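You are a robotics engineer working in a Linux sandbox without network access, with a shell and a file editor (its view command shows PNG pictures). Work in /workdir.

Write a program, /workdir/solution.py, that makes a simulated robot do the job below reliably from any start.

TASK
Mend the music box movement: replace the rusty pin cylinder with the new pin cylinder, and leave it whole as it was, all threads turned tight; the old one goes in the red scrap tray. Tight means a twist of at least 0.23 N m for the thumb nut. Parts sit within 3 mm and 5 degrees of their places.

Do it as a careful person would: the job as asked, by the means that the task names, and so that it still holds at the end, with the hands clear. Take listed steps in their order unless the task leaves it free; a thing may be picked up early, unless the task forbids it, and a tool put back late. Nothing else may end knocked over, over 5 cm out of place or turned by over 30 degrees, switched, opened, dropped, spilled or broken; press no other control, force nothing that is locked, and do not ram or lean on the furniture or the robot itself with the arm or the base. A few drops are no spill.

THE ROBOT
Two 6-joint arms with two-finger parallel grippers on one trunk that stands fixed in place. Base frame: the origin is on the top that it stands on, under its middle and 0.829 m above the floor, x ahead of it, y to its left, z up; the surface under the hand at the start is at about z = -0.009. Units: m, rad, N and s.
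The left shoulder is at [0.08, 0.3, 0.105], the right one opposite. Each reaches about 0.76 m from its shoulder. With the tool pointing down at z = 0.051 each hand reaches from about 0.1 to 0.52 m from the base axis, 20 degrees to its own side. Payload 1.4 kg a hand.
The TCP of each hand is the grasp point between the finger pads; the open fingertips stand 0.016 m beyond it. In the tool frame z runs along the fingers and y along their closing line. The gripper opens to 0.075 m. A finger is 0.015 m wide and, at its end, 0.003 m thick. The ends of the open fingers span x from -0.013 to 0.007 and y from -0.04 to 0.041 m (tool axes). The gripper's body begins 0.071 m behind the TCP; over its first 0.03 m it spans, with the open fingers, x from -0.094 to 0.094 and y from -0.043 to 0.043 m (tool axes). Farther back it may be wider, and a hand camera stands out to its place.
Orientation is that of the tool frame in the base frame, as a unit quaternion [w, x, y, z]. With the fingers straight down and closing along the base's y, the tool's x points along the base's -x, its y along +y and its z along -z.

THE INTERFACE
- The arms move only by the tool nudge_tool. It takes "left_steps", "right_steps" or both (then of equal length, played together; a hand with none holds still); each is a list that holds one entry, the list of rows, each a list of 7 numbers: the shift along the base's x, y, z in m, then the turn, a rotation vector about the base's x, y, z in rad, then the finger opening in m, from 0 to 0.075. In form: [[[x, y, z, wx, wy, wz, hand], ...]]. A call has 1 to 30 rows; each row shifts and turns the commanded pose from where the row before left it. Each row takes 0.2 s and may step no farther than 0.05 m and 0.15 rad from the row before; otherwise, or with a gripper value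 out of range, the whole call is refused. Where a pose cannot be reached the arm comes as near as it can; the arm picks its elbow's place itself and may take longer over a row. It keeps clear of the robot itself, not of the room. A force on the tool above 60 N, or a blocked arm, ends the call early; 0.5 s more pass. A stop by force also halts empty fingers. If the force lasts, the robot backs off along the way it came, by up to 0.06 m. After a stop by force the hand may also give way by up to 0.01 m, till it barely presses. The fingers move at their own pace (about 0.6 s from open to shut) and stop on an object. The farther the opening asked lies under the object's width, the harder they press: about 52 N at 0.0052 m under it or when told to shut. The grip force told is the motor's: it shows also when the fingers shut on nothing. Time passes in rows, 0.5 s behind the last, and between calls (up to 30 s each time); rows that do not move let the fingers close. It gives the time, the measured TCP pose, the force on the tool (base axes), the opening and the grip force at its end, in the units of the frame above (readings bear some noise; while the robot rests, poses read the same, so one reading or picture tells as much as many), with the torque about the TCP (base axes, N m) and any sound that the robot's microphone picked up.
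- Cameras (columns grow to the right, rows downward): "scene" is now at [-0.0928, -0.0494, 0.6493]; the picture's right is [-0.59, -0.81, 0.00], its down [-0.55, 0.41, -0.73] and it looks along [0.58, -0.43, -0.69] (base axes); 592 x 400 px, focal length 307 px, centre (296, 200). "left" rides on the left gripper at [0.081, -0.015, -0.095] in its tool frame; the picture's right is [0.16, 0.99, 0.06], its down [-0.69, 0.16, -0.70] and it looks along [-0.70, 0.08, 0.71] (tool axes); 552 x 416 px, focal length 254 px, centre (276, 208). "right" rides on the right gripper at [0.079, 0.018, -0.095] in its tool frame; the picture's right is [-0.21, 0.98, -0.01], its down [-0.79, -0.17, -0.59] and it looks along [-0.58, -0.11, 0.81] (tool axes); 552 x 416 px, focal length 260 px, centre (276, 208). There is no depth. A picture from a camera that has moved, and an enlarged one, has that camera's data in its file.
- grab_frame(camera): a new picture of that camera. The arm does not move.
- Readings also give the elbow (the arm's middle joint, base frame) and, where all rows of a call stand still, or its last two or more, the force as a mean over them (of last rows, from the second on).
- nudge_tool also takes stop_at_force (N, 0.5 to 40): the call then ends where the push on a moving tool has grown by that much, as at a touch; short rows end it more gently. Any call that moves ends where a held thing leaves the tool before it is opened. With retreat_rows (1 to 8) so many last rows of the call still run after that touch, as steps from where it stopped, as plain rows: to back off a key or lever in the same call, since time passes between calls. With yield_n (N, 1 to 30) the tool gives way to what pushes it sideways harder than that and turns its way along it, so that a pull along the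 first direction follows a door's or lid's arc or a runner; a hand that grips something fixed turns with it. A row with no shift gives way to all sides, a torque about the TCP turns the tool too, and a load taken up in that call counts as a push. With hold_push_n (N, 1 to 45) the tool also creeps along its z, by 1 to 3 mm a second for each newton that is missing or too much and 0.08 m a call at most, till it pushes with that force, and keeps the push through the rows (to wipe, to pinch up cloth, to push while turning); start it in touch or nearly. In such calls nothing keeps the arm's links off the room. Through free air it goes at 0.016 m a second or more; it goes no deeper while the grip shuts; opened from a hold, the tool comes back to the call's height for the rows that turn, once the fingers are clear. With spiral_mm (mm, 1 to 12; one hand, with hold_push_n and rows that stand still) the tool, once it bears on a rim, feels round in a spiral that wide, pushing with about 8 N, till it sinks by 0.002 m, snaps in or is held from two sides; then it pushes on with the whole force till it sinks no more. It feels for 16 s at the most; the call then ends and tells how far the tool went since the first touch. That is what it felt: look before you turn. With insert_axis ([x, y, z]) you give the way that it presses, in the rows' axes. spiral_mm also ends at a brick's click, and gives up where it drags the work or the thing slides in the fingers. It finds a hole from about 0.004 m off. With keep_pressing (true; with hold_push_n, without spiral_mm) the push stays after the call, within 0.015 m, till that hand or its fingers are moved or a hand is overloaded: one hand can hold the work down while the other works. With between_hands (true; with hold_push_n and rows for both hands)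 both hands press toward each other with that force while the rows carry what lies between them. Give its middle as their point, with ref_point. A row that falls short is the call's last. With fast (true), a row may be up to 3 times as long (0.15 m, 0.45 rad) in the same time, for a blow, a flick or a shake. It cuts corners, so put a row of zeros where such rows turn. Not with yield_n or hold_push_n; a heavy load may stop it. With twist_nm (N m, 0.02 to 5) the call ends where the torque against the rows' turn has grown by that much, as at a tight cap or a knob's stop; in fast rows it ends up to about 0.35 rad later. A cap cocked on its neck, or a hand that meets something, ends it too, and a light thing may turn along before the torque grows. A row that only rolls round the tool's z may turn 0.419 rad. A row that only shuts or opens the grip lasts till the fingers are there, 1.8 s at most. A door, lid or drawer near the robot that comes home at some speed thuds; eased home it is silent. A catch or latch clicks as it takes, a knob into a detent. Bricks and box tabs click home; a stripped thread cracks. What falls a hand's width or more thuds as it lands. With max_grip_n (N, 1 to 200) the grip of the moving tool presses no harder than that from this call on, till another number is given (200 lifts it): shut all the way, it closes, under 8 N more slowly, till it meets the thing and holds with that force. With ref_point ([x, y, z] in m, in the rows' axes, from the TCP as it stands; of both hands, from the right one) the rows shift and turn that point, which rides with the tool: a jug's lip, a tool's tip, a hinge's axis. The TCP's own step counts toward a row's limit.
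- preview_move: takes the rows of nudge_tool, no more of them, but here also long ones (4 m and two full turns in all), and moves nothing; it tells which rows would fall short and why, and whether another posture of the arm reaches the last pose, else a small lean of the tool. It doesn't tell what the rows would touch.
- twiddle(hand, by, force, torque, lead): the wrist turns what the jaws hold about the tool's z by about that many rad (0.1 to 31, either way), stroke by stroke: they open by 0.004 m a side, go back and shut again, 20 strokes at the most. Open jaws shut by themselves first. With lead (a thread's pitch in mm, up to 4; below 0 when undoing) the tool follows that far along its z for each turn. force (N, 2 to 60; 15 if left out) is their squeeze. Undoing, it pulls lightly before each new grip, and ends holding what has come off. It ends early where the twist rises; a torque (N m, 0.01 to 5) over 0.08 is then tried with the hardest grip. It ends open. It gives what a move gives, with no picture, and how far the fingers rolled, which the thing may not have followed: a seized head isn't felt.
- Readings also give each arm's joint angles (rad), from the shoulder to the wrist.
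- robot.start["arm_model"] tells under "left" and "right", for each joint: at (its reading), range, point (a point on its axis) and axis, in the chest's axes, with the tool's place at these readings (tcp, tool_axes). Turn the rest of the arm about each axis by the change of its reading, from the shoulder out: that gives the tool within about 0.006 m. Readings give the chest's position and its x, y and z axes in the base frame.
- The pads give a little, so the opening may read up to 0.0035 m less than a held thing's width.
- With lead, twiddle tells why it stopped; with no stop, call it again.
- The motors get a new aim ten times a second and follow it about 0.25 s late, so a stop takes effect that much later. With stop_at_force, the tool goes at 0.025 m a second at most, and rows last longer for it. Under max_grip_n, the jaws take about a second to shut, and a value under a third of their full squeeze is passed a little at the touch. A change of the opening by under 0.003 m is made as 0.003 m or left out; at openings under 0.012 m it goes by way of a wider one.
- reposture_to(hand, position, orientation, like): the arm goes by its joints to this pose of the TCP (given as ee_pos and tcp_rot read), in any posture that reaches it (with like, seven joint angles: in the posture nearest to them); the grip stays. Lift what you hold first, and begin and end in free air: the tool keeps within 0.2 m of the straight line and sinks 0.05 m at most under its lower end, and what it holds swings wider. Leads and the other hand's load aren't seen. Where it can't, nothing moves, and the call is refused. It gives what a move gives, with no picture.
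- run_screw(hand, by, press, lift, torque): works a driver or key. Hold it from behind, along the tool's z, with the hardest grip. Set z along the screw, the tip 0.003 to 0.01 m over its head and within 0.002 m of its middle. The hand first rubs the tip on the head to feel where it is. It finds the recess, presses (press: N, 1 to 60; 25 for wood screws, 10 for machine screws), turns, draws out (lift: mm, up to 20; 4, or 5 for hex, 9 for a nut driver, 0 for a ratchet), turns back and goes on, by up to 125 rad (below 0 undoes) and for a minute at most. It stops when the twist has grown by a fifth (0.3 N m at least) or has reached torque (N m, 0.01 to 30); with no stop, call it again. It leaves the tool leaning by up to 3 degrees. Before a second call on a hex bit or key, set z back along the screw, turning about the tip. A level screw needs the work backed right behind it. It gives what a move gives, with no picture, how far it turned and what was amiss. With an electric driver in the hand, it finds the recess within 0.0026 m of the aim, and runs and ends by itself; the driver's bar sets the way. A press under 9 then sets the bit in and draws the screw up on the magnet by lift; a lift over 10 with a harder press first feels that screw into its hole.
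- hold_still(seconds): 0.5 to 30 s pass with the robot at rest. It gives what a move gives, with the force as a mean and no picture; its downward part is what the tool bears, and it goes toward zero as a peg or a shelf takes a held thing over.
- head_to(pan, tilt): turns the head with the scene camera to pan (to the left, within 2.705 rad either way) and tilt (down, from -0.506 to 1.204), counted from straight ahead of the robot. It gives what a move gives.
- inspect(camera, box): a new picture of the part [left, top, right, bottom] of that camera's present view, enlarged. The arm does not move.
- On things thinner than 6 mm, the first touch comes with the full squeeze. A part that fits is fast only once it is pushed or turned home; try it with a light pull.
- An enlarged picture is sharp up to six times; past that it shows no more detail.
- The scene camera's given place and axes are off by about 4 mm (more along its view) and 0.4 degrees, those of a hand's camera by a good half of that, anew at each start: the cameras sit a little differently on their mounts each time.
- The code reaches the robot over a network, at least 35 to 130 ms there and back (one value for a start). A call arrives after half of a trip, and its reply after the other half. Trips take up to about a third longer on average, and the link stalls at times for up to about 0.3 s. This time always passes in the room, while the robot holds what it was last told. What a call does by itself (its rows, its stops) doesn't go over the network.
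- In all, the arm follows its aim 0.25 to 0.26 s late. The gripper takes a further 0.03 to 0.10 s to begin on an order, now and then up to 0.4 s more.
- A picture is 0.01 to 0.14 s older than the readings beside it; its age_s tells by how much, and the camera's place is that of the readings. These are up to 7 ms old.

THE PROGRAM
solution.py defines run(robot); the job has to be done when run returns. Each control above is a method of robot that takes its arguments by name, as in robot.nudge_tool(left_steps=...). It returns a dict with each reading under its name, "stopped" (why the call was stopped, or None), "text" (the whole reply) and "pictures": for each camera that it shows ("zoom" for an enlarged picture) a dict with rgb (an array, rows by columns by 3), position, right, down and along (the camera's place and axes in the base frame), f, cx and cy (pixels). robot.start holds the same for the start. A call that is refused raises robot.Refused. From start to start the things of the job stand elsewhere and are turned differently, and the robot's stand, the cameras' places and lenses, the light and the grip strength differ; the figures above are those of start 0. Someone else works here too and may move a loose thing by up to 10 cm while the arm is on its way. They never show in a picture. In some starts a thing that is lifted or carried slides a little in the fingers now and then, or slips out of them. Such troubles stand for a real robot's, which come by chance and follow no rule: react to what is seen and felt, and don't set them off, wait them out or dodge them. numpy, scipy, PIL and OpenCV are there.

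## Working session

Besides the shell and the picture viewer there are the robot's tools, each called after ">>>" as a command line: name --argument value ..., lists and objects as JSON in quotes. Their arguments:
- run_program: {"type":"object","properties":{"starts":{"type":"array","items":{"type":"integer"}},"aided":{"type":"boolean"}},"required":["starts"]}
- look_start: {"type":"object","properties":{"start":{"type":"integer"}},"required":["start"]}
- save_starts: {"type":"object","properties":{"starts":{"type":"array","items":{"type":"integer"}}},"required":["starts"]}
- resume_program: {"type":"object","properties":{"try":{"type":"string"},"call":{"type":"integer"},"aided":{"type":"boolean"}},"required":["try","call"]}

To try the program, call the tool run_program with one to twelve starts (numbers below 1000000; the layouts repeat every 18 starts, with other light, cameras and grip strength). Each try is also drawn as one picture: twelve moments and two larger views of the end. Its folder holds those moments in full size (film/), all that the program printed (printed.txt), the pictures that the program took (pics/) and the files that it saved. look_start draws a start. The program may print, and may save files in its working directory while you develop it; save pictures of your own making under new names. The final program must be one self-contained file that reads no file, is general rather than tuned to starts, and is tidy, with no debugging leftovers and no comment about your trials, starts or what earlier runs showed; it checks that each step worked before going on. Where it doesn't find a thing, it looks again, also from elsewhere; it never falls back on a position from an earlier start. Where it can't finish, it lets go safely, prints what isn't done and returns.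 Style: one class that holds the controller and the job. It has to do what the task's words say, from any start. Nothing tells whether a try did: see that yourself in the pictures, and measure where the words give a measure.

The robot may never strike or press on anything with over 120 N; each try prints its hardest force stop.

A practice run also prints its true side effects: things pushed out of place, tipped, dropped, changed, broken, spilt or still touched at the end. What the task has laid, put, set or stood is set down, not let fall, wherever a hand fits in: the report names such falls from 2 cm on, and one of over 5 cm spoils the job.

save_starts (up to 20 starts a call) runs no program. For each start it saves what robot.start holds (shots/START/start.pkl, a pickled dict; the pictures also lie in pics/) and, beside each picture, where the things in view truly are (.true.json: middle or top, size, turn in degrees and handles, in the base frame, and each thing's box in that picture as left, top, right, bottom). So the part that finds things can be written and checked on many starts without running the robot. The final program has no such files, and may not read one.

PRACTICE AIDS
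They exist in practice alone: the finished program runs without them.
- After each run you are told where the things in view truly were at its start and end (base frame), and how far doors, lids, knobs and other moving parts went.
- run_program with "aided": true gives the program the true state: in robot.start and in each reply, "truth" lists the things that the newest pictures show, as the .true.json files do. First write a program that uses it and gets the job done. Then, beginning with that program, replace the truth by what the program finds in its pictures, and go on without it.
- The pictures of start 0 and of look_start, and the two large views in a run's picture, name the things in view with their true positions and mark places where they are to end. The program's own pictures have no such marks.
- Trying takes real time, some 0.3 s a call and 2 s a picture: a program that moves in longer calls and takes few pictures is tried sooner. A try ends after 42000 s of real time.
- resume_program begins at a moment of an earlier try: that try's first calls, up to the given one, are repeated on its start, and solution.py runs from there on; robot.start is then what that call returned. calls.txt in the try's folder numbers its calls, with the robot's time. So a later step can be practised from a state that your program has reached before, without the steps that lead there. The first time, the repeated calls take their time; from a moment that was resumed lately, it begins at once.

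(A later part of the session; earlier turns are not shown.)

>>> run_program --starts '[70,71,72,73,74,75,76,77,78,79,80,88]' --aided true

```text
start 70: the program ran to its end; ended at 643 s after 329 calls; force stops 0; side effects: none; picture: runs/045_start70/film.png
truly, at the start (base frame, m): new pin cylinder middle [0.42, -0.215, 0.025], turned -79.0 degrees; bearing keeper middle [0.387, -0.003, 0.058], turned -86.0 degrees; thumb nut middle [0.373, 0.057, 0.06], turned -60.0 degrees; thumb nut middle [0.383, -0.065, 0.059], turned 19.0 degrees; rusty pin cylinder middle [0.378, -0.004, 0.045], turned -86.0 degrees; red scrap tray top [0.328, -0.23, 0.007], turned -79.0 degrees; roller heater switch middle [0.415, 0.3, 0.023], turned to -0.0 degrees (shut 0.0, open 50.0); roller heater lid middle [0.469, 0.387, 0.097], turned to -0.0 degrees (shut 0.0, open 95.0); curling wand switch middle [0.366, -0.392, 0.04], turned to -0.0 degrees (shut 0.0, open 50.0); red scrap tray middle [0.328, -0.23, 0.01], turned -79.0 degrees; roller heater middle [0.47, 0.387, 0.03], turned -79.0 degrees; hair dryer switch middle [0.292, 0.401, 0.043], turned to -0.0 degrees (shut 0.0, open 50.0); wax heat dial middle [0.417, 0.147, 0.035], turned to 0.0 degrees (shut 0.0, open 140.0); wax warmer middle [0.503, 0.164, 0.033], turned -79.0 degrees; hair dryer middle [0.281, 0.366, 0.031], turned -79.0 degrees; rechargeable cell middle [0.497, -0.4, 0.004], turned -75.0 degrees
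truly, at the end (base frame, m): new pin cylinder middle [0.378, -0.005, 0.045], turned -85.0 degrees; bearing keeper middle [0.332, -0.01, 0.04], turned -80.0 degrees; thumb nut middle [0.261, -0.02, 0.009], turned 168.0 degrees; thumb nut middle [0.305, -0.118, 0.009], turned -58.0 degrees; rusty pin cylinder middle [0.33, -0.234, 0.019], turned -80.0 degrees; red scrap tray top [0.328, -0.23, 0.007], turned -79.0 degrees; hair dryer switch middle [0.292, 0.401, 0.043], turned to -0.0 degrees (shut 0.0, open 50.0); red scrap tray middle [0.328, -0.23, 0.01], turned -79.0 degrees; roller heater switch middle [0.415, 0.3, 0.023], turned to -0.0 degrees (shut 0.0, open 50.0); hair dryer middle [0.281, 0.366, 0.031], turned -79.0 degrees; curling wand switch middle [0.366, -0.392, 0.04], turned to -0.0 degrees (shut 0.0, open 50.0); roller heater lid middle [0.469, 0.387, 0.097], turned to -0.0 degrees (shut 0.0, open 95.0); hot roller middle [0.288, 0.459, 0.025], turned 101.0 degrees; wax heat dial middle [0.417, 0.147, 0.035], turned to 0.0 degrees (shut 0.0, open 140.0); roller heater middle [0.47, 0.387, 0.03], turned -79.0 degrees; curling wand middle [0.39, -0.489, 0.014], turned -79.0 degrees
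truly, parts that move: roller heater switch turns from 0 (shut) to 50 (open) degrees: -0 at the start, -0 to -0 on the way, -0 at the end; roller heater lid turns from 0 (shut) to 95 (open) degrees: -0 at the start, -0 to -0 on the way, -0 at the end; curling wand switch turns from 0 (shut) to 50 (open) degrees: -0 at the start, -0 to -0 on the way, -0 at the end; hair dryer switch turns from 0 (shut) to 50 (open) degrees: -0 at the start, -0 to -0 on the way, -0 at the end; wax heat dial turns from 0 (shut) to 140 (open) degrees: 0 at the start, 0 to 0 on the way, 0 at the end; nail lamp button slides from 0 (shut) to 3 (open) mm: -0 at the start, -0 to -0 on the way, -0 at the end; sprung minus contact slides from 0 (shut) to 4 (open) mm: -0 at the start, -0 to -0 on the way, -0 at the end; lavender oil bottle pump slides from 0 (shut) to 14 (open) mm: -0 at the start, -0 to -0 on the way, -0 at the end
Trying again: the keeper slipped out of the fingers.
Stopped because the keeper is not in sight. Not done: put in the keeper, screw on the far side nut, screw on the key side nut, check on the rusty cylinder, look over the movement.

start 71: the program ran to its end; ended at 918 s after 470 calls; force stops 0; side effects: none; picture: runs/045_start71/film.png
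truly, at the start (base frame, m): new pin cylinder middle [0.39, -0.334, 0.024], turned -83.0 degrees; bearing keeper middle [0.364, -0.156, 0.059], turned -96.0 degrees; thumb nut middle [0.362, -0.091, 0.06], turned -97.0 degrees; thumb nut middle [0.348, -0.218, 0.06], turned -96.0 degrees; rusty pin cylinder middle [0.355, -0.155, 0.045], turned -96.0 degrees; red scrap tray top [0.294, -0.343, 0.005], turned -83.0 degrees; roller heater lid middle [0.481, 0.267, 0.095], turned to -0.0 degrees (shut 0.0, open 95.0); hair dryer switch middle [0.304, 0.294, 0.041], turned to -0.0 degrees (shut 0.0, open 50.0); roller heater middle [0.481, 0.267, 0.029], turned -83.0 degrees; hot roller middle [0.305, 0.351, 0.024], turned 97.0 degrees; roller heater switch middle [0.42, 0.184, 0.022], turned to -0.0 degrees (shut 0.0, open 50.0); repair board middle [0.328, -0.22, 0.011], turned -83.0 degrees; red scrap tray middle [0.294, -0.343, 0.009], turned -83.0 degrees; hair dryer middle [0.291, 0.259, 0.029], turned -83.0 degrees; nail lamp button middle [0.559, -0.217, 0.102], slid to -0.0 (shut 0.0, open 0.003); hair dryer cord middle [0.511, 0.418, 0.049]
truly, at the end (base frame, m): new pin cylinder middle [0.351, -0.153, 0.045], turned -99.0 degrees; bearing keeper middle [0.361, -0.155, 0.059], turned -99.0 degrees; thumb nut middle [0.361, -0.09, 0.06], turned 157.0 degrees; thumb nut middle [0.341, -0.216, 0.06], turned 178.0 degrees; rusty pin cylinder middle [0.294, -0.342, 0.018], turned 97.0 degrees; red scrap tray top [0.294, -0.343, 0.005], turned -83.0 degrees; roller heater lid middle [0.481, 0.267, 0.095], turned to -0.0 degrees (shut 0.0, open 95.0); hair dryer switch middle [0.304, 0.294, 0.041], turned to -0.0 degrees (shut 0.0, open 50.0); roller heater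 middle [0.481, 0.267, 0.029], turned -83.0 degrees; hot roller middle [0.305, 0.351, 0.024], turned 97.0 degrees; red scrap tray middle [0.294, -0.343, 0.009], turned -83.0 degrees; roller heater switch middle [0.42, 0.184, 0.022], turned to -0.0 degrees (shut 0.0, open 50.0); repair board middle [0.328, -0.22, 0.011], turned -83.0 degrees; hair dryer middle [0.291, 0.259, 0.029], turned -83.0 degrees; hair dryer cord middle [0.511, 0.418, 0.049]; cleaner start button middle [0.368, 0.45, 0.019], slid to -0.0 (shut 0.0, open 0.003)
truly, parts that move: roller heater lid turns from 0 (shut) to 95 (open) degrees: -0 at the start, -0 to -0 on the way, -0 at the end; hair dryer switch turns from 0 (shut) to 50 (open) degrees: -0 at the start, -0 to -0 on the way, -0 at the end; roller heater switch turns from 0 (shut) to 50 (open) degrees: -0 at the start, -0 to -0 on the way, -0 at the end; nail lamp button slides from 0 (shut) to 3 (open) mm: -0 at the start, -0 to -0 on the way, -0 at the end; cleaner start button slides from 0 (shut) to 3 (open) mm: -0 at the start, -0 to -0 on the way, -0 at the end; wax heat dial turns from 0 (shut) to 140 (open) degrees: 0 at the start, 0 to 0 on the way, 0 at the end; curling wand switch turns from 0 (shut) to 50 (open) degrees: -0 at the start, -0 to -0 on the way, -0 at the end
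The new cylinder is in, the keeper is on, both nuts are tight and the rusty cylinder is in the tray.

start 72: the program ran to its end; ended at 850 s after 448 calls; force stops 0; side effects: none; picture: runs/045_start72/film.png
truly, at the start (base frame, m): new pin cylinder middle [0.328, -0.382, 0.022], turned -93.0 degrees; bearing keeper middle [0.32, -0.17, 0.056], turned -82.0 degrees; thumb nut middle [0.302, -0.108, 0.058], turned 149.0 degrees; thumb nut middle [0.32, -0.234, 0.057], turned -82.0 degrees; rusty pin cylinder middle [0.311, -0.171, 0.042], turned -82.0 degrees; red scrap tray top [0.231, -0.374, 0.002], turned -93.0 degrees; hair dryer switch middle [0.348, 0.252, 0.038], turned to -0.0 degrees (shut 0.0, open 50.0); hot roller middle [0.358, 0.309, 0.021], turned 87.0 degrees; nail lamp button middle [0.514, -0.295, 0.1], slid to -0.0 (shut 0.0, open 0.003); hair dryer middle [0.329, 0.22, 0.026], turned -93.0 degrees; cleaner start button middle [0.437, 0.395, 0.016], slid to -0.0 (shut 0.0, open 0.003); nail lamp middle [0.497, -0.239, 0.043], turned -93.0 degrees; roller heater lid middle [0.517, 0.196, 0.092], turned to -0.0 degrees (shut 0.0, open 95.0); repair board middle [0.286, -0.258, 0.008], turned -93.0 degrees; music box movement middle [0.305, -0.172, 0.03], turned -82.0 degrees; ultrasonic cleaner lid middle [0.511, 0.441, 0.09], turned to -0.0 degrees (shut 0.0, open 100.0)
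truly, at the end (base frame, m): new pin cylinder middle [0.311, -0.17, 0.042], turned -82.0 degrees; bearing keeper middle [0.32, -0.169, 0.056], turned -82.0 degrees; thumb nut middle [0.302, -0.107, 0.057], turned -153.0 degrees; thumb nut middle [0.319, -0.234, 0.057], turned -170.0 degrees; rusty pin cylinder middle [0.231, -0.376, 0.015], turned 88.0 degrees; red scrap tray top [0.231, -0.374, 0.002], turned -93.0 degrees; hair dryer switch middle [0.348, 0.252, 0.038], turned to -0.0 degrees (shut 0.0, open 50.0); hot roller middle [0.358, 0.309, 0.021], turned 87.0 degrees; hair dryer middle [0.329, 0.22, 0.026], turned -93.0 degrees; repair board middle [0.286, -0.258, 0.008], turned -93.0 degrees; cleaner start button middle [0.437, 0.395, 0.016], slid to -0.0 (shut 0.0, open 0.003); roller heater lid middle [0.517, 0.196, 0.092], turned to -0.0 degrees (shut 0.0, open 95.0); music box movement middle [0.305, -0.172, 0.03], turned -82.0 degrees; red scrap tray middle [0.231, -0.374, 0.006], turned -93.0 degrees; ultrasonic cleaner lid middle [0.511, 0.441, 0.09], turned to -0.0 degrees (shut 0.0, open 100.0); roller heater middle [0.518, 0.196, 0.026], turned -93.0 degrees
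truly, parts that move: hair dryer switch turns from 0 (shut) to 50 (open) degrees: -0 at the start, -0 to -0 on the way, -0 at the end; nail lamp button slides from 0 (shut) to 3 (open) mm: -0 at the start, -0 to -0 on the way, -0 at the end; cleaner start button slides from 0 (shut) to 3 (open) mm: -0 at the start, -0 to -0 on the way, -0 at the end; roller heater lid turns from 0 (shut) to 95 (open) degrees: -0 at the start, -0 to -0 on the way, -0 at the end; ultrasonic cleaner lid turns from 0 (shut) to 100 (open) degrees: -0 at the start, -0 to -0 on the way, -0 at the end; wax heat dial turns from 0 (shut) to 140 (open) degrees: 0 at the start, 0 to 0 on the way, 0 at the end; curling wand switch turns from 0 (shut) to 50 (open) degrees: -0 at the start, -0 to -0 on the way, -0 at the end
The new cylinder is in, the keeper is on, both nuts are tight and the rusty cylinder is in the tray.

start 73: the program ran to its end; ended at 883 s after 490 calls; force stops 0; side effects: none; picture: runs/045_start73/film.png
truly, at the start (base frame, m): new pin cylinder middle [0.288, -0.454, 0.024], turned -99.0 degrees; bearing keeper middle [0.312, -0.234, 0.058], turned -112.0 degrees; thumb nut middle [0.327, -0.171, 0.059], turned -112.0 degrees; thumb nut middle [0.279, -0.29, 0.06], turned -162.0 degrees; rusty pin cylinder middle [0.303, -0.231, 0.044], turned -112.0 degrees; hot roller middle [0.391, 0.23, 0.023], turned 81.0 degrees; nail lamp middle [0.47, -0.329, 0.046], turned -99.0 degrees; cleaner start button middle [0.478, 0.308, 0.018], slid to -0.0 (shut 0.0, open 0.003); hair dryer switch middle [0.375, 0.175, 0.041], turned to -0.0 degrees (shut 0.0, open 50.0); music box movement middle [0.298, -0.229, 0.033], turned -112.0 degrees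; ultrasonic cleaner lid middle [0.556, 0.346, 0.092], turned to -0.0 degrees (shut 0.0, open 100.0); hair dryer middle [0.353, 0.145, 0.029], turned -99.0 degrees; repair board middle [0.258, -0.326, 0.011], turned -99.0 degrees; ultrasonic cleaner middle [0.552, 0.347, 0.041], turned -99.0 degrees; wax heat dial middle [0.406, -0.106, 0.033], turned to 0.0 degrees (shut 0.0, open 140.0); nail lamp cord middle [0.6, -0.27, 0.074]
truly, at the end (base frame, m): new pin cylinder middle [0.301, -0.231, 0.044], turned -113.0 degrees; bearing keeper middle [0.309, -0.236, 0.058], turned -113.0 degrees; thumb nut middle [0.326, -0.172, 0.059], turned -180.0 degrees; thumb nut middle [0.276, -0.29, 0.059], turned 115.0 degrees; hot roller middle [0.391, 0.23, 0.023], turned 81.0 degrees; cleaner start button middle [0.478, 0.308, 0.018], slid to -0.0 (shut 0.0, open 0.003); music box movement middle [0.296, -0.229, 0.033], turned -113.0 degrees; hair dryer switch middle [0.375, 0.175, 0.041], turned to -0.0 degrees (shut 0.0, open 50.0); repair board middle [0.258, -0.326, 0.011], turned -99.0 degrees; ultrasonic cleaner lid middle [0.556, 0.346, 0.092], turned to -0.0 degrees (shut 0.0, open 100.0); hair dryer middle [0.353, 0.145, 0.029], turned -99.0 degrees; ultrasonic cleaner middle [0.552, 0.347, 0.041], turned -99.0 degrees; nail lamp middle [0.47, -0.329, 0.046], turned -99.0 degrees; music box leaflet middle [0.389, 0.515, 0.126], turned -99.0 degrees; wax heat dial middle [0.406, -0.106, 0.033], turned to 0.0 degrees (shut 0.0, open 140.0); hair dryer cord middle [0.607, 0.238, 0.049]
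truly, parts that move: cleaner start button slides from 0 (shut) to 3 (open) mm: -0 at the start, -0 to -0 on the way, -0 at the end; hair dryer switch turns from 0 (shut) to 50 (open) degrees: -0 at the start, -0 to -0 on the way, -0 at the end; ultrasonic cleaner lid turns from 0 (shut) to 100 (open) degrees: -0 at the start, -0 to -0 on the way, -0 at the end; wax heat dial turns from 0 (shut) to 140 (open) degrees: 0 at the start, 0 to 0 on the way, 0 at the end; curling wand switch turns from 0 (shut) to 50 (open) degrees: -0 at the start, -0 to -0 on the way, -0 at the end
The new cylinder is in, the keeper is on, both nuts are tight and the rusty cylinder is in the tray.

start 74: the program ran to its end; ended at 726 s after 433 calls; force stops 0; side effects: none; picture: runs/045_start74/film.png
truly, at the start (base frame, m): new pin cylinder middle [0.383, -0.37, 0.021], turned -86.0 degrees; bearing keeper middle [0.35, -0.187, 0.055], turned -99.0 degrees; thumb nut middle [0.351, -0.123, 0.056], turned -99.0 degrees; thumb nut middle [0.331, -0.248, 0.057], turned 146.0 degrees; rusty pin cylinder middle [0.341, -0.185, 0.042], turned -99.0 degrees; red scrap tray top [0.287, -0.375, 0.002], turned -86.0 degrees; hair dryer switch middle [0.323, 0.26, 0.038], turned to -0.0 degrees (shut 0.0, open 50.0); roller heater lid middle [0.498, 0.225, 0.092], turned to -0.0 degrees (shut 0.0, open 95.0); hot roller middle [0.326, 0.317, 0.021], turned 94.0 degrees; repair board middle [0.326, -0.254, 0.008], turned -86.0 degrees; cleaner start button middle [0.393, 0.413, 0.016], slid to -0.0 (shut 0.0, open 0.003); nail lamp button middle [0.557, -0.261, 0.1], slid to -0.0 (shut 0.0, open 0.003); roller heater middle [0.499, 0.226, 0.026], turned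 -86.0 degrees; hair dryer middle [0.309, 0.226, 0.027], turned -86.0 degrees; music box movement middle [0.335, -0.184, 0.03], turned -99.0 degrees; hair dryer cord middle [0.535, 0.375, 0.046]
truly, at the end (base frame, m): new pin cylinder middle [0.341, -0.186, 0.042], turned -99.0 degrees; bearing keeper middle [0.349, -0.187, 0.055], turned -99.0 degrees; thumb nut middle [0.351, -0.124, 0.061], turned -50.0 degrees; thumb nut middle [0.252, -0.286, 0.005], turned 75.0 degrees; rusty pin cylinder middle [0.422, -0.1, 0.083], turned -164.0 degrees; red scrap tray top [0.426, -0.105, 0.071], turned 14.0 degrees; hair dryer switch middle [0.323, 0.26, 0.038], turned to -0.0 degrees (shut 0.0, open 50.0); roller heater lid middle [0.498, 0.225, 0.092], turned to -0.0 degrees (shut 0.0, open 95.0); hot roller middle [0.326, 0.317, 0.021], turned 94.0 degrees; repair board middle [0.326, -0.255, 0.008], turned -86.0 degrees; music box movement middle [0.336, -0.185, 0.03], turned -99.0 degrees; cleaner start button middle [0.393, 0.413, 0.016], slid to -0.0 (shut 0.0, open 0.003); roller heater middle [0.499, 0.226, 0.026], turned -86.0 degrees; hair dryer middle [0.309, 0.226, 0.027], turned -86.0 degrees; hair dryer cord middle [0.535, 0.375, 0.046]; roller heater switch middle [0.434, 0.145, 0.019], turned to -0.0 degrees (shut 0.0, open 50.0)
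truly, parts that move: hair dryer switch turns from 0 (shut) to 50 (open) degrees: -0 at the start, -0 to -0 on the way, -0 at the end; roller heater lid turns from 0 (shut) to 95 (open) degrees: -0 at the start, -0 to -0 on the way, -0 at the end; cleaner start button slides from 0 (shut) to 3 (open) mm: -0 at the start, -0 to -0 on the way, -0 at the end; nail lamp button slides from 0 (shut) to 3 (open) mm: -0 at the start, -0 to -0 on the way, -0 at the end; roller heater switch turns from 0 (shut) to 50 (open) degrees: -0 at the start, -0 to -0 on the way, -0 at the end; wax heat dial turns from 0 (shut) to 140 (open) degrees: 0 at the start, 0 to 0 on the way, 0 at the end; curling wand switch turns from 0 (shut) to 50 (open) degrees: -0 at the start, -0 to -0 on the way, -0 at the end
Trying again: the keeper slipped out of the fingers.
Trying again: the far side nut is not where it was.
Trying again: the far side nut is not where it was.
Trying again: the far side nut is not where it was.
Trying again: the far side nut is not where it was.
Trying again: the far side nut is not where it was.
Trying again: the far side nut is not where it was.
Trying again: the far side nut is not where it was.
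Trying again: the far side nut is not where it was.
Stopped because the far side nut keeps getting away. Not done: screw on the far side nut, screw on the key side nut, check on the rusty cylinder, look over the movement.

start 75: the program ran to its end; ended at 863 s after 480 calls; force stops 0; side effects: none; picture: runs/045_start75/film.png
truly, at the start (base frame, m): new pin cylinder middle [0.395, -0.289, 0.03], turned -86.0 degrees; bearing keeper middle [0.383, -0.084, 0.065], turned -86.0 degrees; thumb nut middle [0.37, -0.02, 0.067], turned -105.0 degrees; thumb nut middle [0.379, -0.149, 0.067], turned 113.0 degrees; rusty pin cylinder middle [0.374, -0.084, 0.051], turned -86.0 degrees; red scrap tray top [0.298, -0.292, 0.011], turned -86.0 degrees; hair dryer switch middle [0.34, 0.344, 0.046], turned to -0.0 degrees (shut 0.0, open 50.0); roller heater lid middle [0.514, 0.308, 0.1], turned to -0.0 degrees (shut 0.0, open 95.0); roller heater switch middle [0.45, 0.229, 0.027], turned to -0.0 degrees (shut 0.0, open 50.0); hair dryer middle [0.325, 0.31, 0.035], turned -86.0 degrees; hot roller middle [0.343, 0.402, 0.029], turned 94.0 degrees; roller heater middle [0.515, 0.308, 0.034], turned -86.0 degrees; red scrap tray middle [0.298, -0.292, 0.015], turned -86.0 degrees; repair board middle [0.338, -0.17, 0.017], turned -86.0 degrees; curling wand switch middle [0.318, -0.452, 0.043], turned to -0.0 degrees (shut 0.0, open 50.0); curling wand cord middle [0.576, -0.351, 0.048]
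truly, at the end (base frame, m): new pin cylinder middle [0.375, -0.087, 0.051], turned -88.0 degrees; bearing keeper middle [0.385, -0.087, 0.065], turned -87.0 degrees; thumb nut middle [0.373, -0.023, 0.066], turned -111.0 degrees; thumb nut middle [0.377, -0.152, 0.066], turned 112.0 degrees; rusty pin cylinder middle [0.3, -0.291, 0.024], turned 95.0 degrees; red scrap tray top [0.297, -0.293, 0.011], turned -86.0 degrees; hair dryer switch middle [0.34, 0.344, 0.046], turned to -0.0 degrees (shut 0.0, open 50.0); roller heater lid middle [0.514, 0.308, 0.1], turned to -0.0 degrees (shut 0.0, open 95.0); roller heater switch middle [0.45, 0.229, 0.027], turned to -0.0 degrees (shut 0.0, open 50.0); hair dryer middle [0.325, 0.31, 0.035], turned -86.0 degrees; red scrap tray middle [0.297, -0.293, 0.015], turned -86.0 degrees; hot roller middle [0.343, 0.402, 0.029], turned 94.0 degrees; roller heater middle [0.515, 0.308, 0.034], turned -86.0 degrees; repair board middle [0.338, -0.171, 0.017], turned -86.0 degrees; curling wand switch middle [0.318, -0.452, 0.043], turned to -0.0 degrees (shut 0.0, open 50.0); cleaner start button middle [0.411, 0.497, 0.024], slid to -0.0 (shut 0.0, open 0.003)
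truly, parts that move: hair dryer switch turns from 0 (shut) to 50 (open) degrees: -0 at the start, -0 to -0 on the way, -0 at the end; roller heater lid turns from 0 (shut) to 95 (open) degrees: -0 at the start, -0 to -0 on the way, -0 at the end; roller heater switch turns from 0 (shut) to 50 (open) degrees: -0 at the start, -0 to -0 on the way, -0 at the end; curling wand switch turns from 0 (shut) to 50 (open) degrees: -0 at the start, -0 to -0 on the way, -0 at the end; wax heat dial turns from 0 (shut) to 140 (open) degrees: 0 at the start, 0 to 0 on the way, 0 at the end; cleaner start button slides from 0 (shut) to 3 (open) mm: -0 at the start, -0 to -0 on the way, -0 at the end
The new cylinder is in, the keeper is on, both nuts are tight and the rusty cylinder is in the tray.

start 76: the program ran to its end; ended at 924 s after 514 calls; force stops 0; side effects: none; picture: runs/045_start76/film.png
truly, at the start (base frame, m): new pin cylinder middle [0.395, -0.307, 0.025], turned -82.0 degrees; bearing keeper middle [0.369, -0.109, 0.058], turned -82.0 degrees; thumb nut middle [0.351, -0.048, 0.061], turned 93.0 degrees; thumb nut middle [0.369, -0.172, 0.059], turned -82.0 degrees; rusty pin cylinder middle [0.36, -0.11, 0.045], turned -82.0 degrees; red scrap tray top [0.301, -0.317, 0.006], turned -82.0 degrees; roller heater lid middle [0.471, 0.294, 0.096], turned to -0.0 degrees (shut 0.0, open 95.0); roller heater middle [0.472, 0.294, 0.03], turned -82.0 degrees; hair dryer switch middle [0.295, 0.317, 0.042], turned to -0.0 degrees (shut 0.0, open 50.0); roller heater switch middle [0.413, 0.21, 0.023], turned to -0.0 degrees (shut 0.0, open 50.0); red scrap tray middle [0.301, -0.317, 0.01], turned -82.0 degrees; hot roller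 middle [0.294, 0.375, 0.025], turned 98.0 degrees; repair board middle [0.331, -0.196, 0.012], turned -82.0 degrees; hair dryer middle [0.282, 0.282, 0.03], turned -82.0 degrees; nail lamp button middle [0.562, -0.188, 0.104], slid to -0.0 (shut 0.0, open 0.003); hair dryer cord middle [0.498, 0.446, 0.05]
truly, at the end (base frame, m): new pin cylinder middle [0.356, -0.112, 0.045], turned -82.0 degrees; bearing keeper middle [0.366, -0.112, 0.058], turned -82.0 degrees; thumb nut middle [0.348, -0.051, 0.059], turned -164.0 degrees; thumb nut middle [0.365, -0.175, 0.059], turned 15.0 degrees; rusty pin cylinder middle [0.301, -0.317, 0.018], turned 99.0 degrees; red scrap tray top [0.3, -0.319, 0.006], turned -82.0 degrees; roller heater lid middle [0.471, 0.294, 0.096], turned to -0.0 degrees (shut 0.0, open 95.0); roller heater middle [0.472, 0.294, 0.03], turned -82.0 degrees; hair dryer switch middle [0.295, 0.317, 0.042], turned to -0.0 degrees (shut 0.0, open 50.0); roller heater switch middle [0.413, 0.21, 0.023], turned to -0.0 degrees (shut 0.0, open 50.0); red scrap tray middle [0.3, -0.319, 0.01], turned -82.0 degrees; hot roller middle [0.294, 0.375, 0.025], turned 98.0 degrees; repair board middle [0.33, -0.197, 0.012], turned -82.0 degrees; hair dryer middle [0.282, 0.282, 0.03], turned -82.0 degrees; hair dryer cord middle [0.498, 0.446, 0.05]; roller heater cord middle [0.577, 0.385, 0.076]
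truly, parts that move: roller heater lid turns from 0 (shut) to 95 (open) degrees: -0 at the start, -0 to -0 on the way, -0 at the end; hair dryer switch turns from 0 (shut) to 50 (open) degrees: -0 at the start, -0 to -0 on the way, -0 at the end; roller heater switch turns from 0 (shut) to 50 (open) degrees: -0 at the start, -0 to -0 on the way, -0 at the end; nail lamp button slides from 0 (shut) to 3 (open) mm: -0 at the start, -0 to -0 on the way, -0 at the end; wax heat dial turns from 0 (shut) to 140 (open) degrees: 0 at the start, 0 to 0 on the way, 0 at the end; curling wand switch turns from 0 (shut) to 50 (open) degrees: -0 at the start, -0 to -0 on the way, -0 at the end
The new cylinder is in, the keeper is on, both nuts are tight and the rusty cylinder is in the tray.

start 77: the program ran to its end; ended at 920 s after 493 calls; force stops 0; side effects: none; picture: runs/045_start77/film.png
truly, at the start (base frame, m): new pin cylinder middle [0.366, -0.299, 0.025], turned -92.0 degrees; bearing keeper middle [0.388, -0.102, 0.06], turned -89.0 degrees; thumb nut middle [0.378, -0.038, 0.062], turned -40.0 degrees; thumb nut middle [0.38, -0.166, 0.06], turned -89.0 degrees; rusty pin cylinder middle [0.379, -0.102, 0.046], turned -89.0 degrees; red scrap tray top [0.269, -0.292, 0.006], turned -92.0 degrees; hair dryer switch middle [0.381, 0.335, 0.042], turned to -0.0 degrees (shut 0.0, open 50.0); hair dryer middle [0.362, 0.303, 0.03], turned -92.0 degrees; hot roller middle [0.39, 0.392, 0.024], turned 88.0 degrees; roller heater lid middle [0.55, 0.28, 0.096], turned to -0.0 degrees (shut 0.0, open 95.0); roller heater switch middle [0.478, 0.208, 0.022], turned to -0.0 degrees (shut 0.0, open 50.0); red scrap tray middle [0.269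, -0.292, 0.01], turned -92.0 degrees; nail lamp button middle [0.552, -0.21, 0.103], slid to -0.0 (shut 0.0, open 0.003); curling wand cord middle [0.54, -0.381, 0.043]; repair board middle [0.323, -0.176, 0.012], turned -92.0 degrees; roller heater middle [0.551, 0.28, 0.029], turned -92.0 degrees
truly, at the end (base frame, m): new pin cylinder middle [0.375, -0.099, 0.046], turned -95.0 degrees; bearing keeper middle [0.384, -0.1, 0.059], turned -95.0 degrees; thumb nut middle [0.38, -0.036, 0.06], turned -112.0 degrees; thumb nut middle [0.369, -0.163, 0.06], turned -154.0 degrees; rusty pin cylinder middle [0.273, -0.294, 0.019], turned -92.0 degrees; red scrap tray top [0.269, -0.293, 0.006], turned -92.0 degrees; hair dryer switch middle [0.381, 0.335, 0.042], turned to -0.0 degrees (shut 0.0, open 50.0); hair dryer middle [0.362, 0.303, 0.03], turned -92.0 degrees; hot roller middle [0.39, 0.392, 0.024], turned 88.0 degrees; red scrap tray middle [0.269, -0.293, 0.01], turned -92.0 degrees; roller heater lid middle [0.55, 0.28, 0.096], turned to -0.0 degrees (shut 0.0, open 95.0); roller heater switch middle [0.478, 0.208, 0.022], turned to -0.0 degrees (shut 0.0, open 50.0); roller heater middle [0.551, 0.28, 0.029], turned -92.0 degrees; repair board middle [0.323, -0.176, 0.012], turned -92.0 degrees; curling wand switch middle [0.272, -0.454, 0.039], turned to -0.0 degrees (shut 0.0, open 50.0); cleaner start button middle [0.468, 0.479, 0.019], slid to -0.0 (shut 0.0, open 0.003)
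truly, parts that move: hair dryer switch turns from 0 (shut) to 50 (open) degrees: -0 at the start, -0 to -0 on the way, -0 at the end; roller heater lid turns from 0 (shut) to 95 (open) degrees: -0 at the start, -0 to -0 on the way, -0 at the end; roller heater switch turns from 0 (shut) to 50 (open) degrees: -0 at the start, -0 to -0 on the way, -0 at the end; nail lamp button slides from 0 (shut) to 3 (open) mm: -0 at the start, -0 to -0 on the way, -0 at the end; wax heat dial turns from 0 (shut) to 140 (open) degrees: 0 at the start, 0 to 0 on the way, 0 at the end; cleaner start button slides from 0 (shut) to 3 (open) mm: -0 at the start, -0 to -0 on the way, -0 at the end; curling wand switch turns from 0 (shut) to 50 (open) degrees: -0 at the start, -0 to -0 on the way, -0 at the end
The new cylinder is in, the keeper is on, both nuts are tight and the rusty cylinder is in the tray.

start 78: the program ran to its end; ended at 834 s after 453 calls; force stops 0; side effects: none; picture: runs/045_start78/film.png
truly, at the start (base frame, m): new pin cylinder middle [0.306, -0.371, 0.024], turned -101.0 degrees; bearing keeper middle [0.357, -0.177, 0.056], turned -97.0 degrees; thumb nut middle [0.356, -0.115, 0.058], turned 25.0 degrees; thumb nut middle [0.341, -0.236, 0.058], turned -151.0 degrees; rusty pin cylinder middle [0.349, -0.176, 0.043], turned -97.0 degrees; red scrap tray top [0.216, -0.351, 0.006], turned -101.0 degrees; hair dryer switch middle [0.417, 0.248, 0.042], turned to -0.0 degrees (shut 0.0, open 50.0); hair dryer middle [0.394, 0.219, 0.03], turned -101.0 degrees; nail lamp button middle [0.504, -0.317, 0.103], slid to -0.0 (shut 0.0, open 0.003); hot roller middle [0.435, 0.302, 0.024], turned 79.0 degrees; nail lamp middle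 [0.495, -0.259, 0.047], turned -101.0 degrees; music box movement middle [0.344, -0.175, 0.032], turned -97.0 degrees; repair board middle [0.283, -0.249, 0.011], turned -101.0 degrees; roller heater switch middle [0.494, 0.108, 0.022], turned to -0.0 degrees (shut 0.0, open 50.0); roller heater lid middle [0.577, 0.168, 0.096], turned to -0.0 degrees (shut 0.0, open 95.0); toothbrush charger middle [0.485, -0.441, 0.011], turned -101.0 degrees
truly, at the end (base frame, m): new pin cylinder middle [0.351, -0.176, 0.043], turned -98.0 degrees; bearing keeper middle [0.36, -0.178, 0.056], turned -98.0 degrees; thumb nut middle [0.359, -0.116, 0.057], turned 98.0 degrees; thumb nut middle [0.342, -0.237, 0.057], turned -55.0 degrees; rusty pin cylinder middle [0.22, -0.347, 0.018], turned 80.0 degrees; red scrap tray top [0.217, -0.35, 0.006], turned -101.0 degrees; hair dryer switch middle [0.417, 0.248, 0.042], turned to -0.0 degrees (shut 0.0, open 50.0); hair dryer middle [0.394, 0.219, 0.03], turned -101.0 degrees; hot roller middle [0.435, 0.302, 0.024], turned 79.0 degrees; repair board middle [0.284, -0.249, 0.011], turned -101.0 degrees; music box movement middle [0.345, -0.176, 0.032], turned -98.0 degrees; nail lamp button middle [0.504, -0.317, 0.103], slid to -0.0 (shut 0.0, open 0.003); red scrap tray middle [0.217, -0.35, 0.009], turned -101.0 degrees; roller heater switch middle [0.494, 0.108, 0.022], turned to -0.0 degrees (shut 0.0, open 50.0); roller heater lid middle [0.577, 0.168, 0.096], turned to -0.0 degrees (shut 0.0, open 95.0); nail lamp middle [0.495, -0.259, 0.047], turned -101.0 degrees
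truly, parts that move: hair dryer switch turns from 0 (shut) to 50 (open) degrees: -0 at the start, -0 to -0 on the way, -0 at the end; nail lamp button slides from 0 (shut) to 3 (open) mm: -0 at the start, -0 to -0 on the way, -0 at the end; roller heater switch turns from 0 (shut) to 50 (open) degrees: -0 at the start, -0 to -0 on the way, -0 at the end; roller heater lid turns from 0 (shut) to 95 (open) degrees: -0 at the start, -0 to -0 on the way, -0 at the end; wax heat dial turns from 0 (shut) to 140 (open) degrees: 0 at the start, 0 to 0 on the way, 0 at the end; cleaner start button slides from 0 (shut) to 3 (open) mm: -0 at the start, -0 to -0 on the way, -0 at the end; curling wand switch turns from 0 (shut) to 50 (open) degrees: -0 at the start, -0 to -0 on the way, -0 at the end
The new cylinder is in, the keeper is on, both nuts are tight and the rusty cylinder is in the tray.

start 79: the program ran to its end; ended at 895 s after 474 calls; force stops 0; side effects: none; picture: runs/045_start79/film.png
truly, at the start (base frame, m): new pin cylinder middle [0.335, -0.4, 0.03], turned -92.0 degrees; bearing keeper middle [0.343, -0.2, 0.064], turned -92.0 degrees; thumb nut middle [0.336, -0.137, 0.065], turned -171.0 degrees; thumb nut middle [0.333, -0.263, 0.065], turned -92.0 degrees; rusty pin cylinder middle [0.334, -0.2, 0.05], turned -92.0 degrees; hot roller middle [0.363, 0.298, 0.03], turned 106.0 degrees; hair dryer switch middle [0.344, 0.232, 0.047], turned to -0.0 degrees (shut 0.0, open 50.0); nail lamp button middle [0.52, -0.311, 0.108], slid to -0.0 (shut 0.0, open 0.003); cleaner start button middle [0.429, 0.376, 0.025], slid to -0.0 (shut 0.0, open 0.003); hair dryer middle [0.325, 0.199, 0.035], turned -92.0 degrees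; nail lamp middle [0.502, -0.256, 0.052], turned -92.0 degrees; music box movement middle [0.329, -0.2, 0.039], turned -92.0 degrees; repair board middle [0.291, -0.28, 0.017], turned -92.0 degrees; roller heater lid middle [0.514, 0.179, 0.101], turned to -0.0 degrees (shut 0.0, open 95.0); ultrasonic cleaner lid middle [0.502, 0.424, 0.099], turned to -0.0 degrees (shut 0.0, open 100.0); hair dryer cord middle [0.566, 0.324, 0.055]
truly, at the end (base frame, m): new pin cylinder middle [0.334, -0.2, 0.05], turned -93.0 degrees; bearing keeper middle [0.343, -0.202, 0.064], turned -93.0 degrees; thumb nut middle [0.337, -0.138, 0.065], turned 44.0 degrees; thumb nut middle [0.33, -0.264, 0.065], turned -165.0 degrees; rusty pin cylinder middle [0.238, -0.397, 0.023], turned 92.0 degrees; red scrap tray top [0.237, -0.395, 0.011], turned -89.0 degrees; hot roller middle [0.363, 0.298, 0.03], turned 106.0 degrees; hair dryer switch middle [0.344, 0.232, 0.047], turned to -0.0 degrees (shut 0.0, open 50.0); cleaner start button middle [0.429, 0.376, 0.025], slid to -0.0 (shut 0.0, open 0.003); repair board middle [0.291, -0.28, 0.017], turned -92.0 degrees; music box movement middle [0.328, -0.201, 0.039], turned -93.0 degrees; hair dryer middle [0.325, 0.199, 0.035], turned -92.0 degrees; roller heater lid middle [0.514, 0.179, 0.101], turned to -0.0 degrees (shut 0.0, open 95.0); ultrasonic cleaner lid middle [0.502, 0.424, 0.099], turned to -0.0 degrees (shut 0.0, open 100.0); hair dryer cord middle [0.566, 0.324, 0.055]; ultrasonic cleaner middle [0.498, 0.424, 0.047], turned -92.0 degrees
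truly, parts that move: hair dryer switch turns from 0 (shut) to 50 (open) degrees: -0 at the start, -0 to -0 on the way, -0 at the end; nail lamp button slides from 0 (shut) to 3 (open) mm: -0 at the start, -0 to -0 on the way, -0 at the end; cleaner start button slides from 0 (shut) to 3 (open) mm: -0 at the start, -0 to -0 on the way, -0 at the end; roller heater lid turns from 0 (shut) to 95 (open) degrees: -0 at the start, -0 to -0 on the way, -0 at the end; ultrasonic cleaner lid turns from 0 (shut) to 100 (open) degrees: -0 at the start, -0 to -0 on the way, -0 at the end; wax heat dial turns from 0 (shut) to 140 (open) degrees: 0 at the start, 0 to 0 on the way, 0 at the end; curling wand switch turns from 0 (shut) to 50 (open) degrees: -0 at the start, -0 to -0 on the way, -0 at the end
The new cylinder is in, the keeper is on, both nuts are tight and the rusty cylinder is in the tray.

start 80: the program ran to its end; ended at 1020 s after 551 calls; force stops 0; side effects: none; picture: runs/045_start80/film.png
truly, at the start (base frame, m): new pin cylinder middle [0.423, -0.278, 0.027], turned -76.0 degrees; bearing keeper middle [0.387, -0.098, 0.061], turned -77.0 degrees; thumb nut middle [0.364, -0.039, 0.064], turned 22.0 degrees; thumb nut middle [0.392, -0.162, 0.064], turned -101.0 degrees; rusty pin cylinder middle [0.378, -0.1, 0.047], turned -77.0 degrees; red scrap tray top [0.33, -0.299, 0.008], turned -76.0 degrees; roller heater lid middle [0.437, 0.328, 0.098], turned to -0.0 degrees (shut 0.0, open 95.0); roller heater switch middle [0.388, 0.238, 0.025], turned to -0.0 degrees (shut 0.0, open 50.0); roller heater middle [0.438, 0.328, 0.032], turned -76.0 degrees; red scrap tray middle [0.33, -0.299, 0.012], turned -76.0 degrees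; hair dryer switch middle [0.259, 0.333, 0.044], turned to -0.0 degrees (shut 0.0, open 50.0); repair board middle [0.348, -0.174, 0.014], turned -76.0 degrees; curling wand switch middle [0.377, -0.455, 0.041], turned to -0.0 degrees (shut 0.0, open 50.0); hot roller middle [0.252, 0.39, 0.027], turned 104.0 degrees; hair dryer middle [0.25, 0.296, 0.032], turned -76.0 degrees; hair dryer cord middle [0.448, 0.481, 0.052]
truly, at the end (base frame, m): new pin cylinder middle [0.374, -0.101, 0.047], turned -78.0 degrees; bearing keeper middle [0.383, -0.099, 0.061], turned -78.0 degrees; thumb nut middle [0.361, -0.039, 0.062], turned 104.0 degrees; thumb nut middle [0.387, -0.162, 0.062], turned -148.0 degrees; rusty pin cylinder middle [0.33, -0.299, 0.021], turned 104.0 degrees; red scrap tray top [0.328, -0.299, 0.008], turned -76.0 degrees; roller heater lid middle [0.437, 0.328, 0.098], turned to -0.0 degrees (shut 0.0, open 95.0); roller heater switch middle [0.388, 0.238, 0.025], turned to -0.0 degrees (shut 0.0, open 50.0); roller heater middle [0.438, 0.328, 0.032], turned -76.0 degrees; red scrap tray middle [0.328, -0.299, 0.012], turned -76.0 degrees; hair dryer switch middle [0.259, 0.333, 0.044], turned to -0.0 degrees (shut 0.0, open 50.0); repair board middle [0.346, -0.174, 0.014], turned -76.0 degrees; roller heater cord middle [0.533, 0.429, 0.078]; curling wand switch middle [0.377, -0.455, 0.041], turned to -0.0 degrees (shut 0.0, open 50.0); hot roller middle [0.252, 0.39, 0.027], turned 104.0 degrees; hair dryer middle [0.25, 0.296, 0.032], turned -76.0 degrees
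truly, parts that move: roller heater lid turns from 0 (shut) to 95 (open) degrees: -0 at the start, -0 to -0 on the way, -0 at the end; roller heater switch turns from 0 (shut) to 50 (open) degrees: -0 at the start, -0 to -0 on the way, -0 at the end; hair dryer switch turns from 0 (shut) to 50 (open) degrees: -0 at the start, -0 to -0 on the way, -0 at the end; curling wand switch turns from 0 (shut) to 50 (open) degrees: -0 at the start, -0 to -0 on the way, -0 at the end; nail lamp button slides from 0 (shut) to 3 (open) mm: -0 at the start, -0 to -0 on the way, -0 at the end; wax heat dial turns from 0 (shut) to 140 (open) degrees: 0 at the start, 0 to 0 on the way, 0 at the end
The new cylinder is in, the keeper is on, both nuts are tight and the rusty cylinder is in the tray.

start 88: the program ran to its end; ended at 1210 s after 663 calls; force stops 0; side effects: none; picture: runs/045_start88/film.png
truly, at the start (base frame, m): new pin cylinder middle [0.42, -0.215, 0.025], turned -79.0 degrees; bearing keeper middle [0.387, -0.003, 0.058], turned -86.0 degrees; thumb nut middle [0.373, 0.057, 0.06], turned -60.0 degrees; thumb nut middle [0.383, -0.065, 0.059], turned 19.0 degrees; rusty pin cylinder middle [0.378, -0.004, 0.045], turned -86.0 degrees; red scrap tray top [0.328, -0.23, 0.007], turned -79.0 degrees; roller heater switch middle [0.415, 0.3, 0.023], turned to -0.0 degrees (shut 0.0, open 50.0); roller heater lid middle [0.469, 0.387, 0.097], turned to -0.0 degrees (shut 0.0, open 95.0); curling wand switch middle [0.366, -0.392, 0.04], turned to -0.0 degrees (shut 0.0, open 50.0); red scrap tray middle [0.328, -0.23, 0.01], turned -79.0 degrees; roller heater middle [0.47, 0.387, 0.03], turned -79.0 degrees; hair dryer switch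 middle [0.292, 0.401, 0.043], turned to -0.0 degrees (shut 0.0, open 50.0); wax heat dial middle [0.417, 0.147, 0.035], turned to 0.0 degrees (shut 0.0, open 140.0); wax warmer middle [0.503, 0.164, 0.033], turned -79.0 degrees; rechargeable cell middle [0.497, -0.4, 0.004], turned -75.0 degrees; hair dryer middle [0.281, 0.366, 0.031], turned -79.0 degrees
truly, at the end (base frame, m): new pin cylinder middle [0.377, -0.001, 0.045], turned -86.0 degrees; bearing keeper middle [0.386, 0.0, 0.058], turned -86.0 degrees; thumb nut middle [0.373, 0.061, 0.059], turned -158.0 degrees; thumb nut middle [0.382, -0.062, 0.059], turned -43.0 degrees; rusty pin cylinder middle [0.326, -0.231, 0.019], turned -79.0 degrees; red scrap tray top [0.328, -0.228, 0.007], turned -79.0 degrees; roller heater switch middle [0.415, 0.3, 0.023], turned to -0.0 degrees (shut 0.0, open 50.0); hair dryer switch middle [0.292, 0.401, 0.043], turned to -0.0 degrees (shut 0.0, open 50.0); red scrap tray middle [0.328, -0.228, 0.01], turned -79.0 degrees; curling wand switch middle [0.366, -0.392, 0.04], turned to -0.0 degrees (shut 0.0, open 50.0); hair dryer middle [0.281, 0.366, 0.031], turned -79.0 degrees; roller heater lid middle [0.469, 0.387, 0.097], turned to -0.0 degrees (shut 0.0, open 95.0); wax heat dial middle [0.417, 0.147, 0.035], turned to 0.0 degrees (shut 0.0, open 140.0); hot roller middle [0.288, 0.459, 0.025], turned 101.0 degrees; roller heater middle [0.47, 0.387, 0.03], turned -79.0 degrees; curling wand middle [0.39, -0.489, 0.014], turned -79.0 degrees
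truly, parts that move: roller heater switch turns from 0 (shut) to 50 (open) degrees: -0 at the start, -0 to -0 on the way, -0 at the end; roller heater lid turns from 0 (shut) to 95 (open) degrees: -0 at the start, -0 to -0 on the way, -0 at the end; curling wand switch turns from 0 (shut) to 50 (open) degrees: -0 at the start, -0 to -0 on the way, -0 at the end; hair dryer switch turns from 0 (shut) to 50 (open) degrees: -0 at the start, -0 to -0 on the way, -0 at the end; wax heat dial turns from 0 (shut) to 140 (open) degrees: 0 at the start, 0 to 0 on the way, 0 at the end; nail lamp button slides from 0 (shut) to 3 (open) mm: -0 at the start, -0 to -0 on the way, -0 at the end; sprung minus contact slides from 0 (shut) to 4 (open) mm: -0 at the start, -0 to -0 on the way, -0 at the end
Trying again: the keeper slipped out of the fingers.
The new cylinder is in, the keeper is on, both nuts are tight and the rusty cylinder is in the tray.
```

```bash
cd /workdir && ls && cat mk.sh final.sh && wc -l src/*.py && ls tries* runs* 2>/dev/null | head -30
```

```text
__pycache__
devlib.py
dl
exp.py
exp_drop.py
exp_full.py
final.sh
lg
lgs
mk.sh
pics
runs
shots
solution.py
src
src_bak032
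src_bak035
src_bak036
src_bak044
start0
tools
#!/bin/bash
cd /workdir; cat src/a_geom.py src/b_parts.py src/c_job.py src/d_job.py src/z_dev.py exp.py > solution.py; python3 -m py_compile solution.py; date
#!/bin/bash
# builds the final, self-contained solution.py
cd /workdir; python3 - <<'PY'
text = ''.join(open('src/%s.py' % n).read() for n in ('a_geom', 'b_parts', 'c_job', 'd_job'))
out = []
for line in text.split('\n'):
    if line.endswith('# DEV'): continue
    if line.endswith('# DEV1'): line = line[4:-len('  # DEV1')]
    out.append(line)
head = open('src/head.txt').read()
open('solution.py', 'w').write(head + '\n'.join(out).rstrip('\n') + '\n\n\ndef run(robot):\n    Repair(robot).work()\n')
PY
python3 -m py_compile solution.py; grep -nE "DEV|self\.log|traceback|pickle|open\(" solution.py; wc solution.py; date
  454 src/a_geom.py
   54 src/b_parts.py
  499 src/c_job.py
  618 src/d_job.py
  133 src/x_core.py
    9 src/y_setup.py
   80 src/z_dev.py
 1847 total
runs:
003_start4
004_start4
005_start4
006_start4
007_start0
007_start11
007_start16
007_start7
008_start4
009_start4
010_start4
011_start4
012_start4
013_start4
014_start4
015_start4
016_start4
017_start4
018_start4
020_start19
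021_start11
021_start13
021_start16
021_start3
022_start0
022_start11
022_start4
023_start4
024_start11
```

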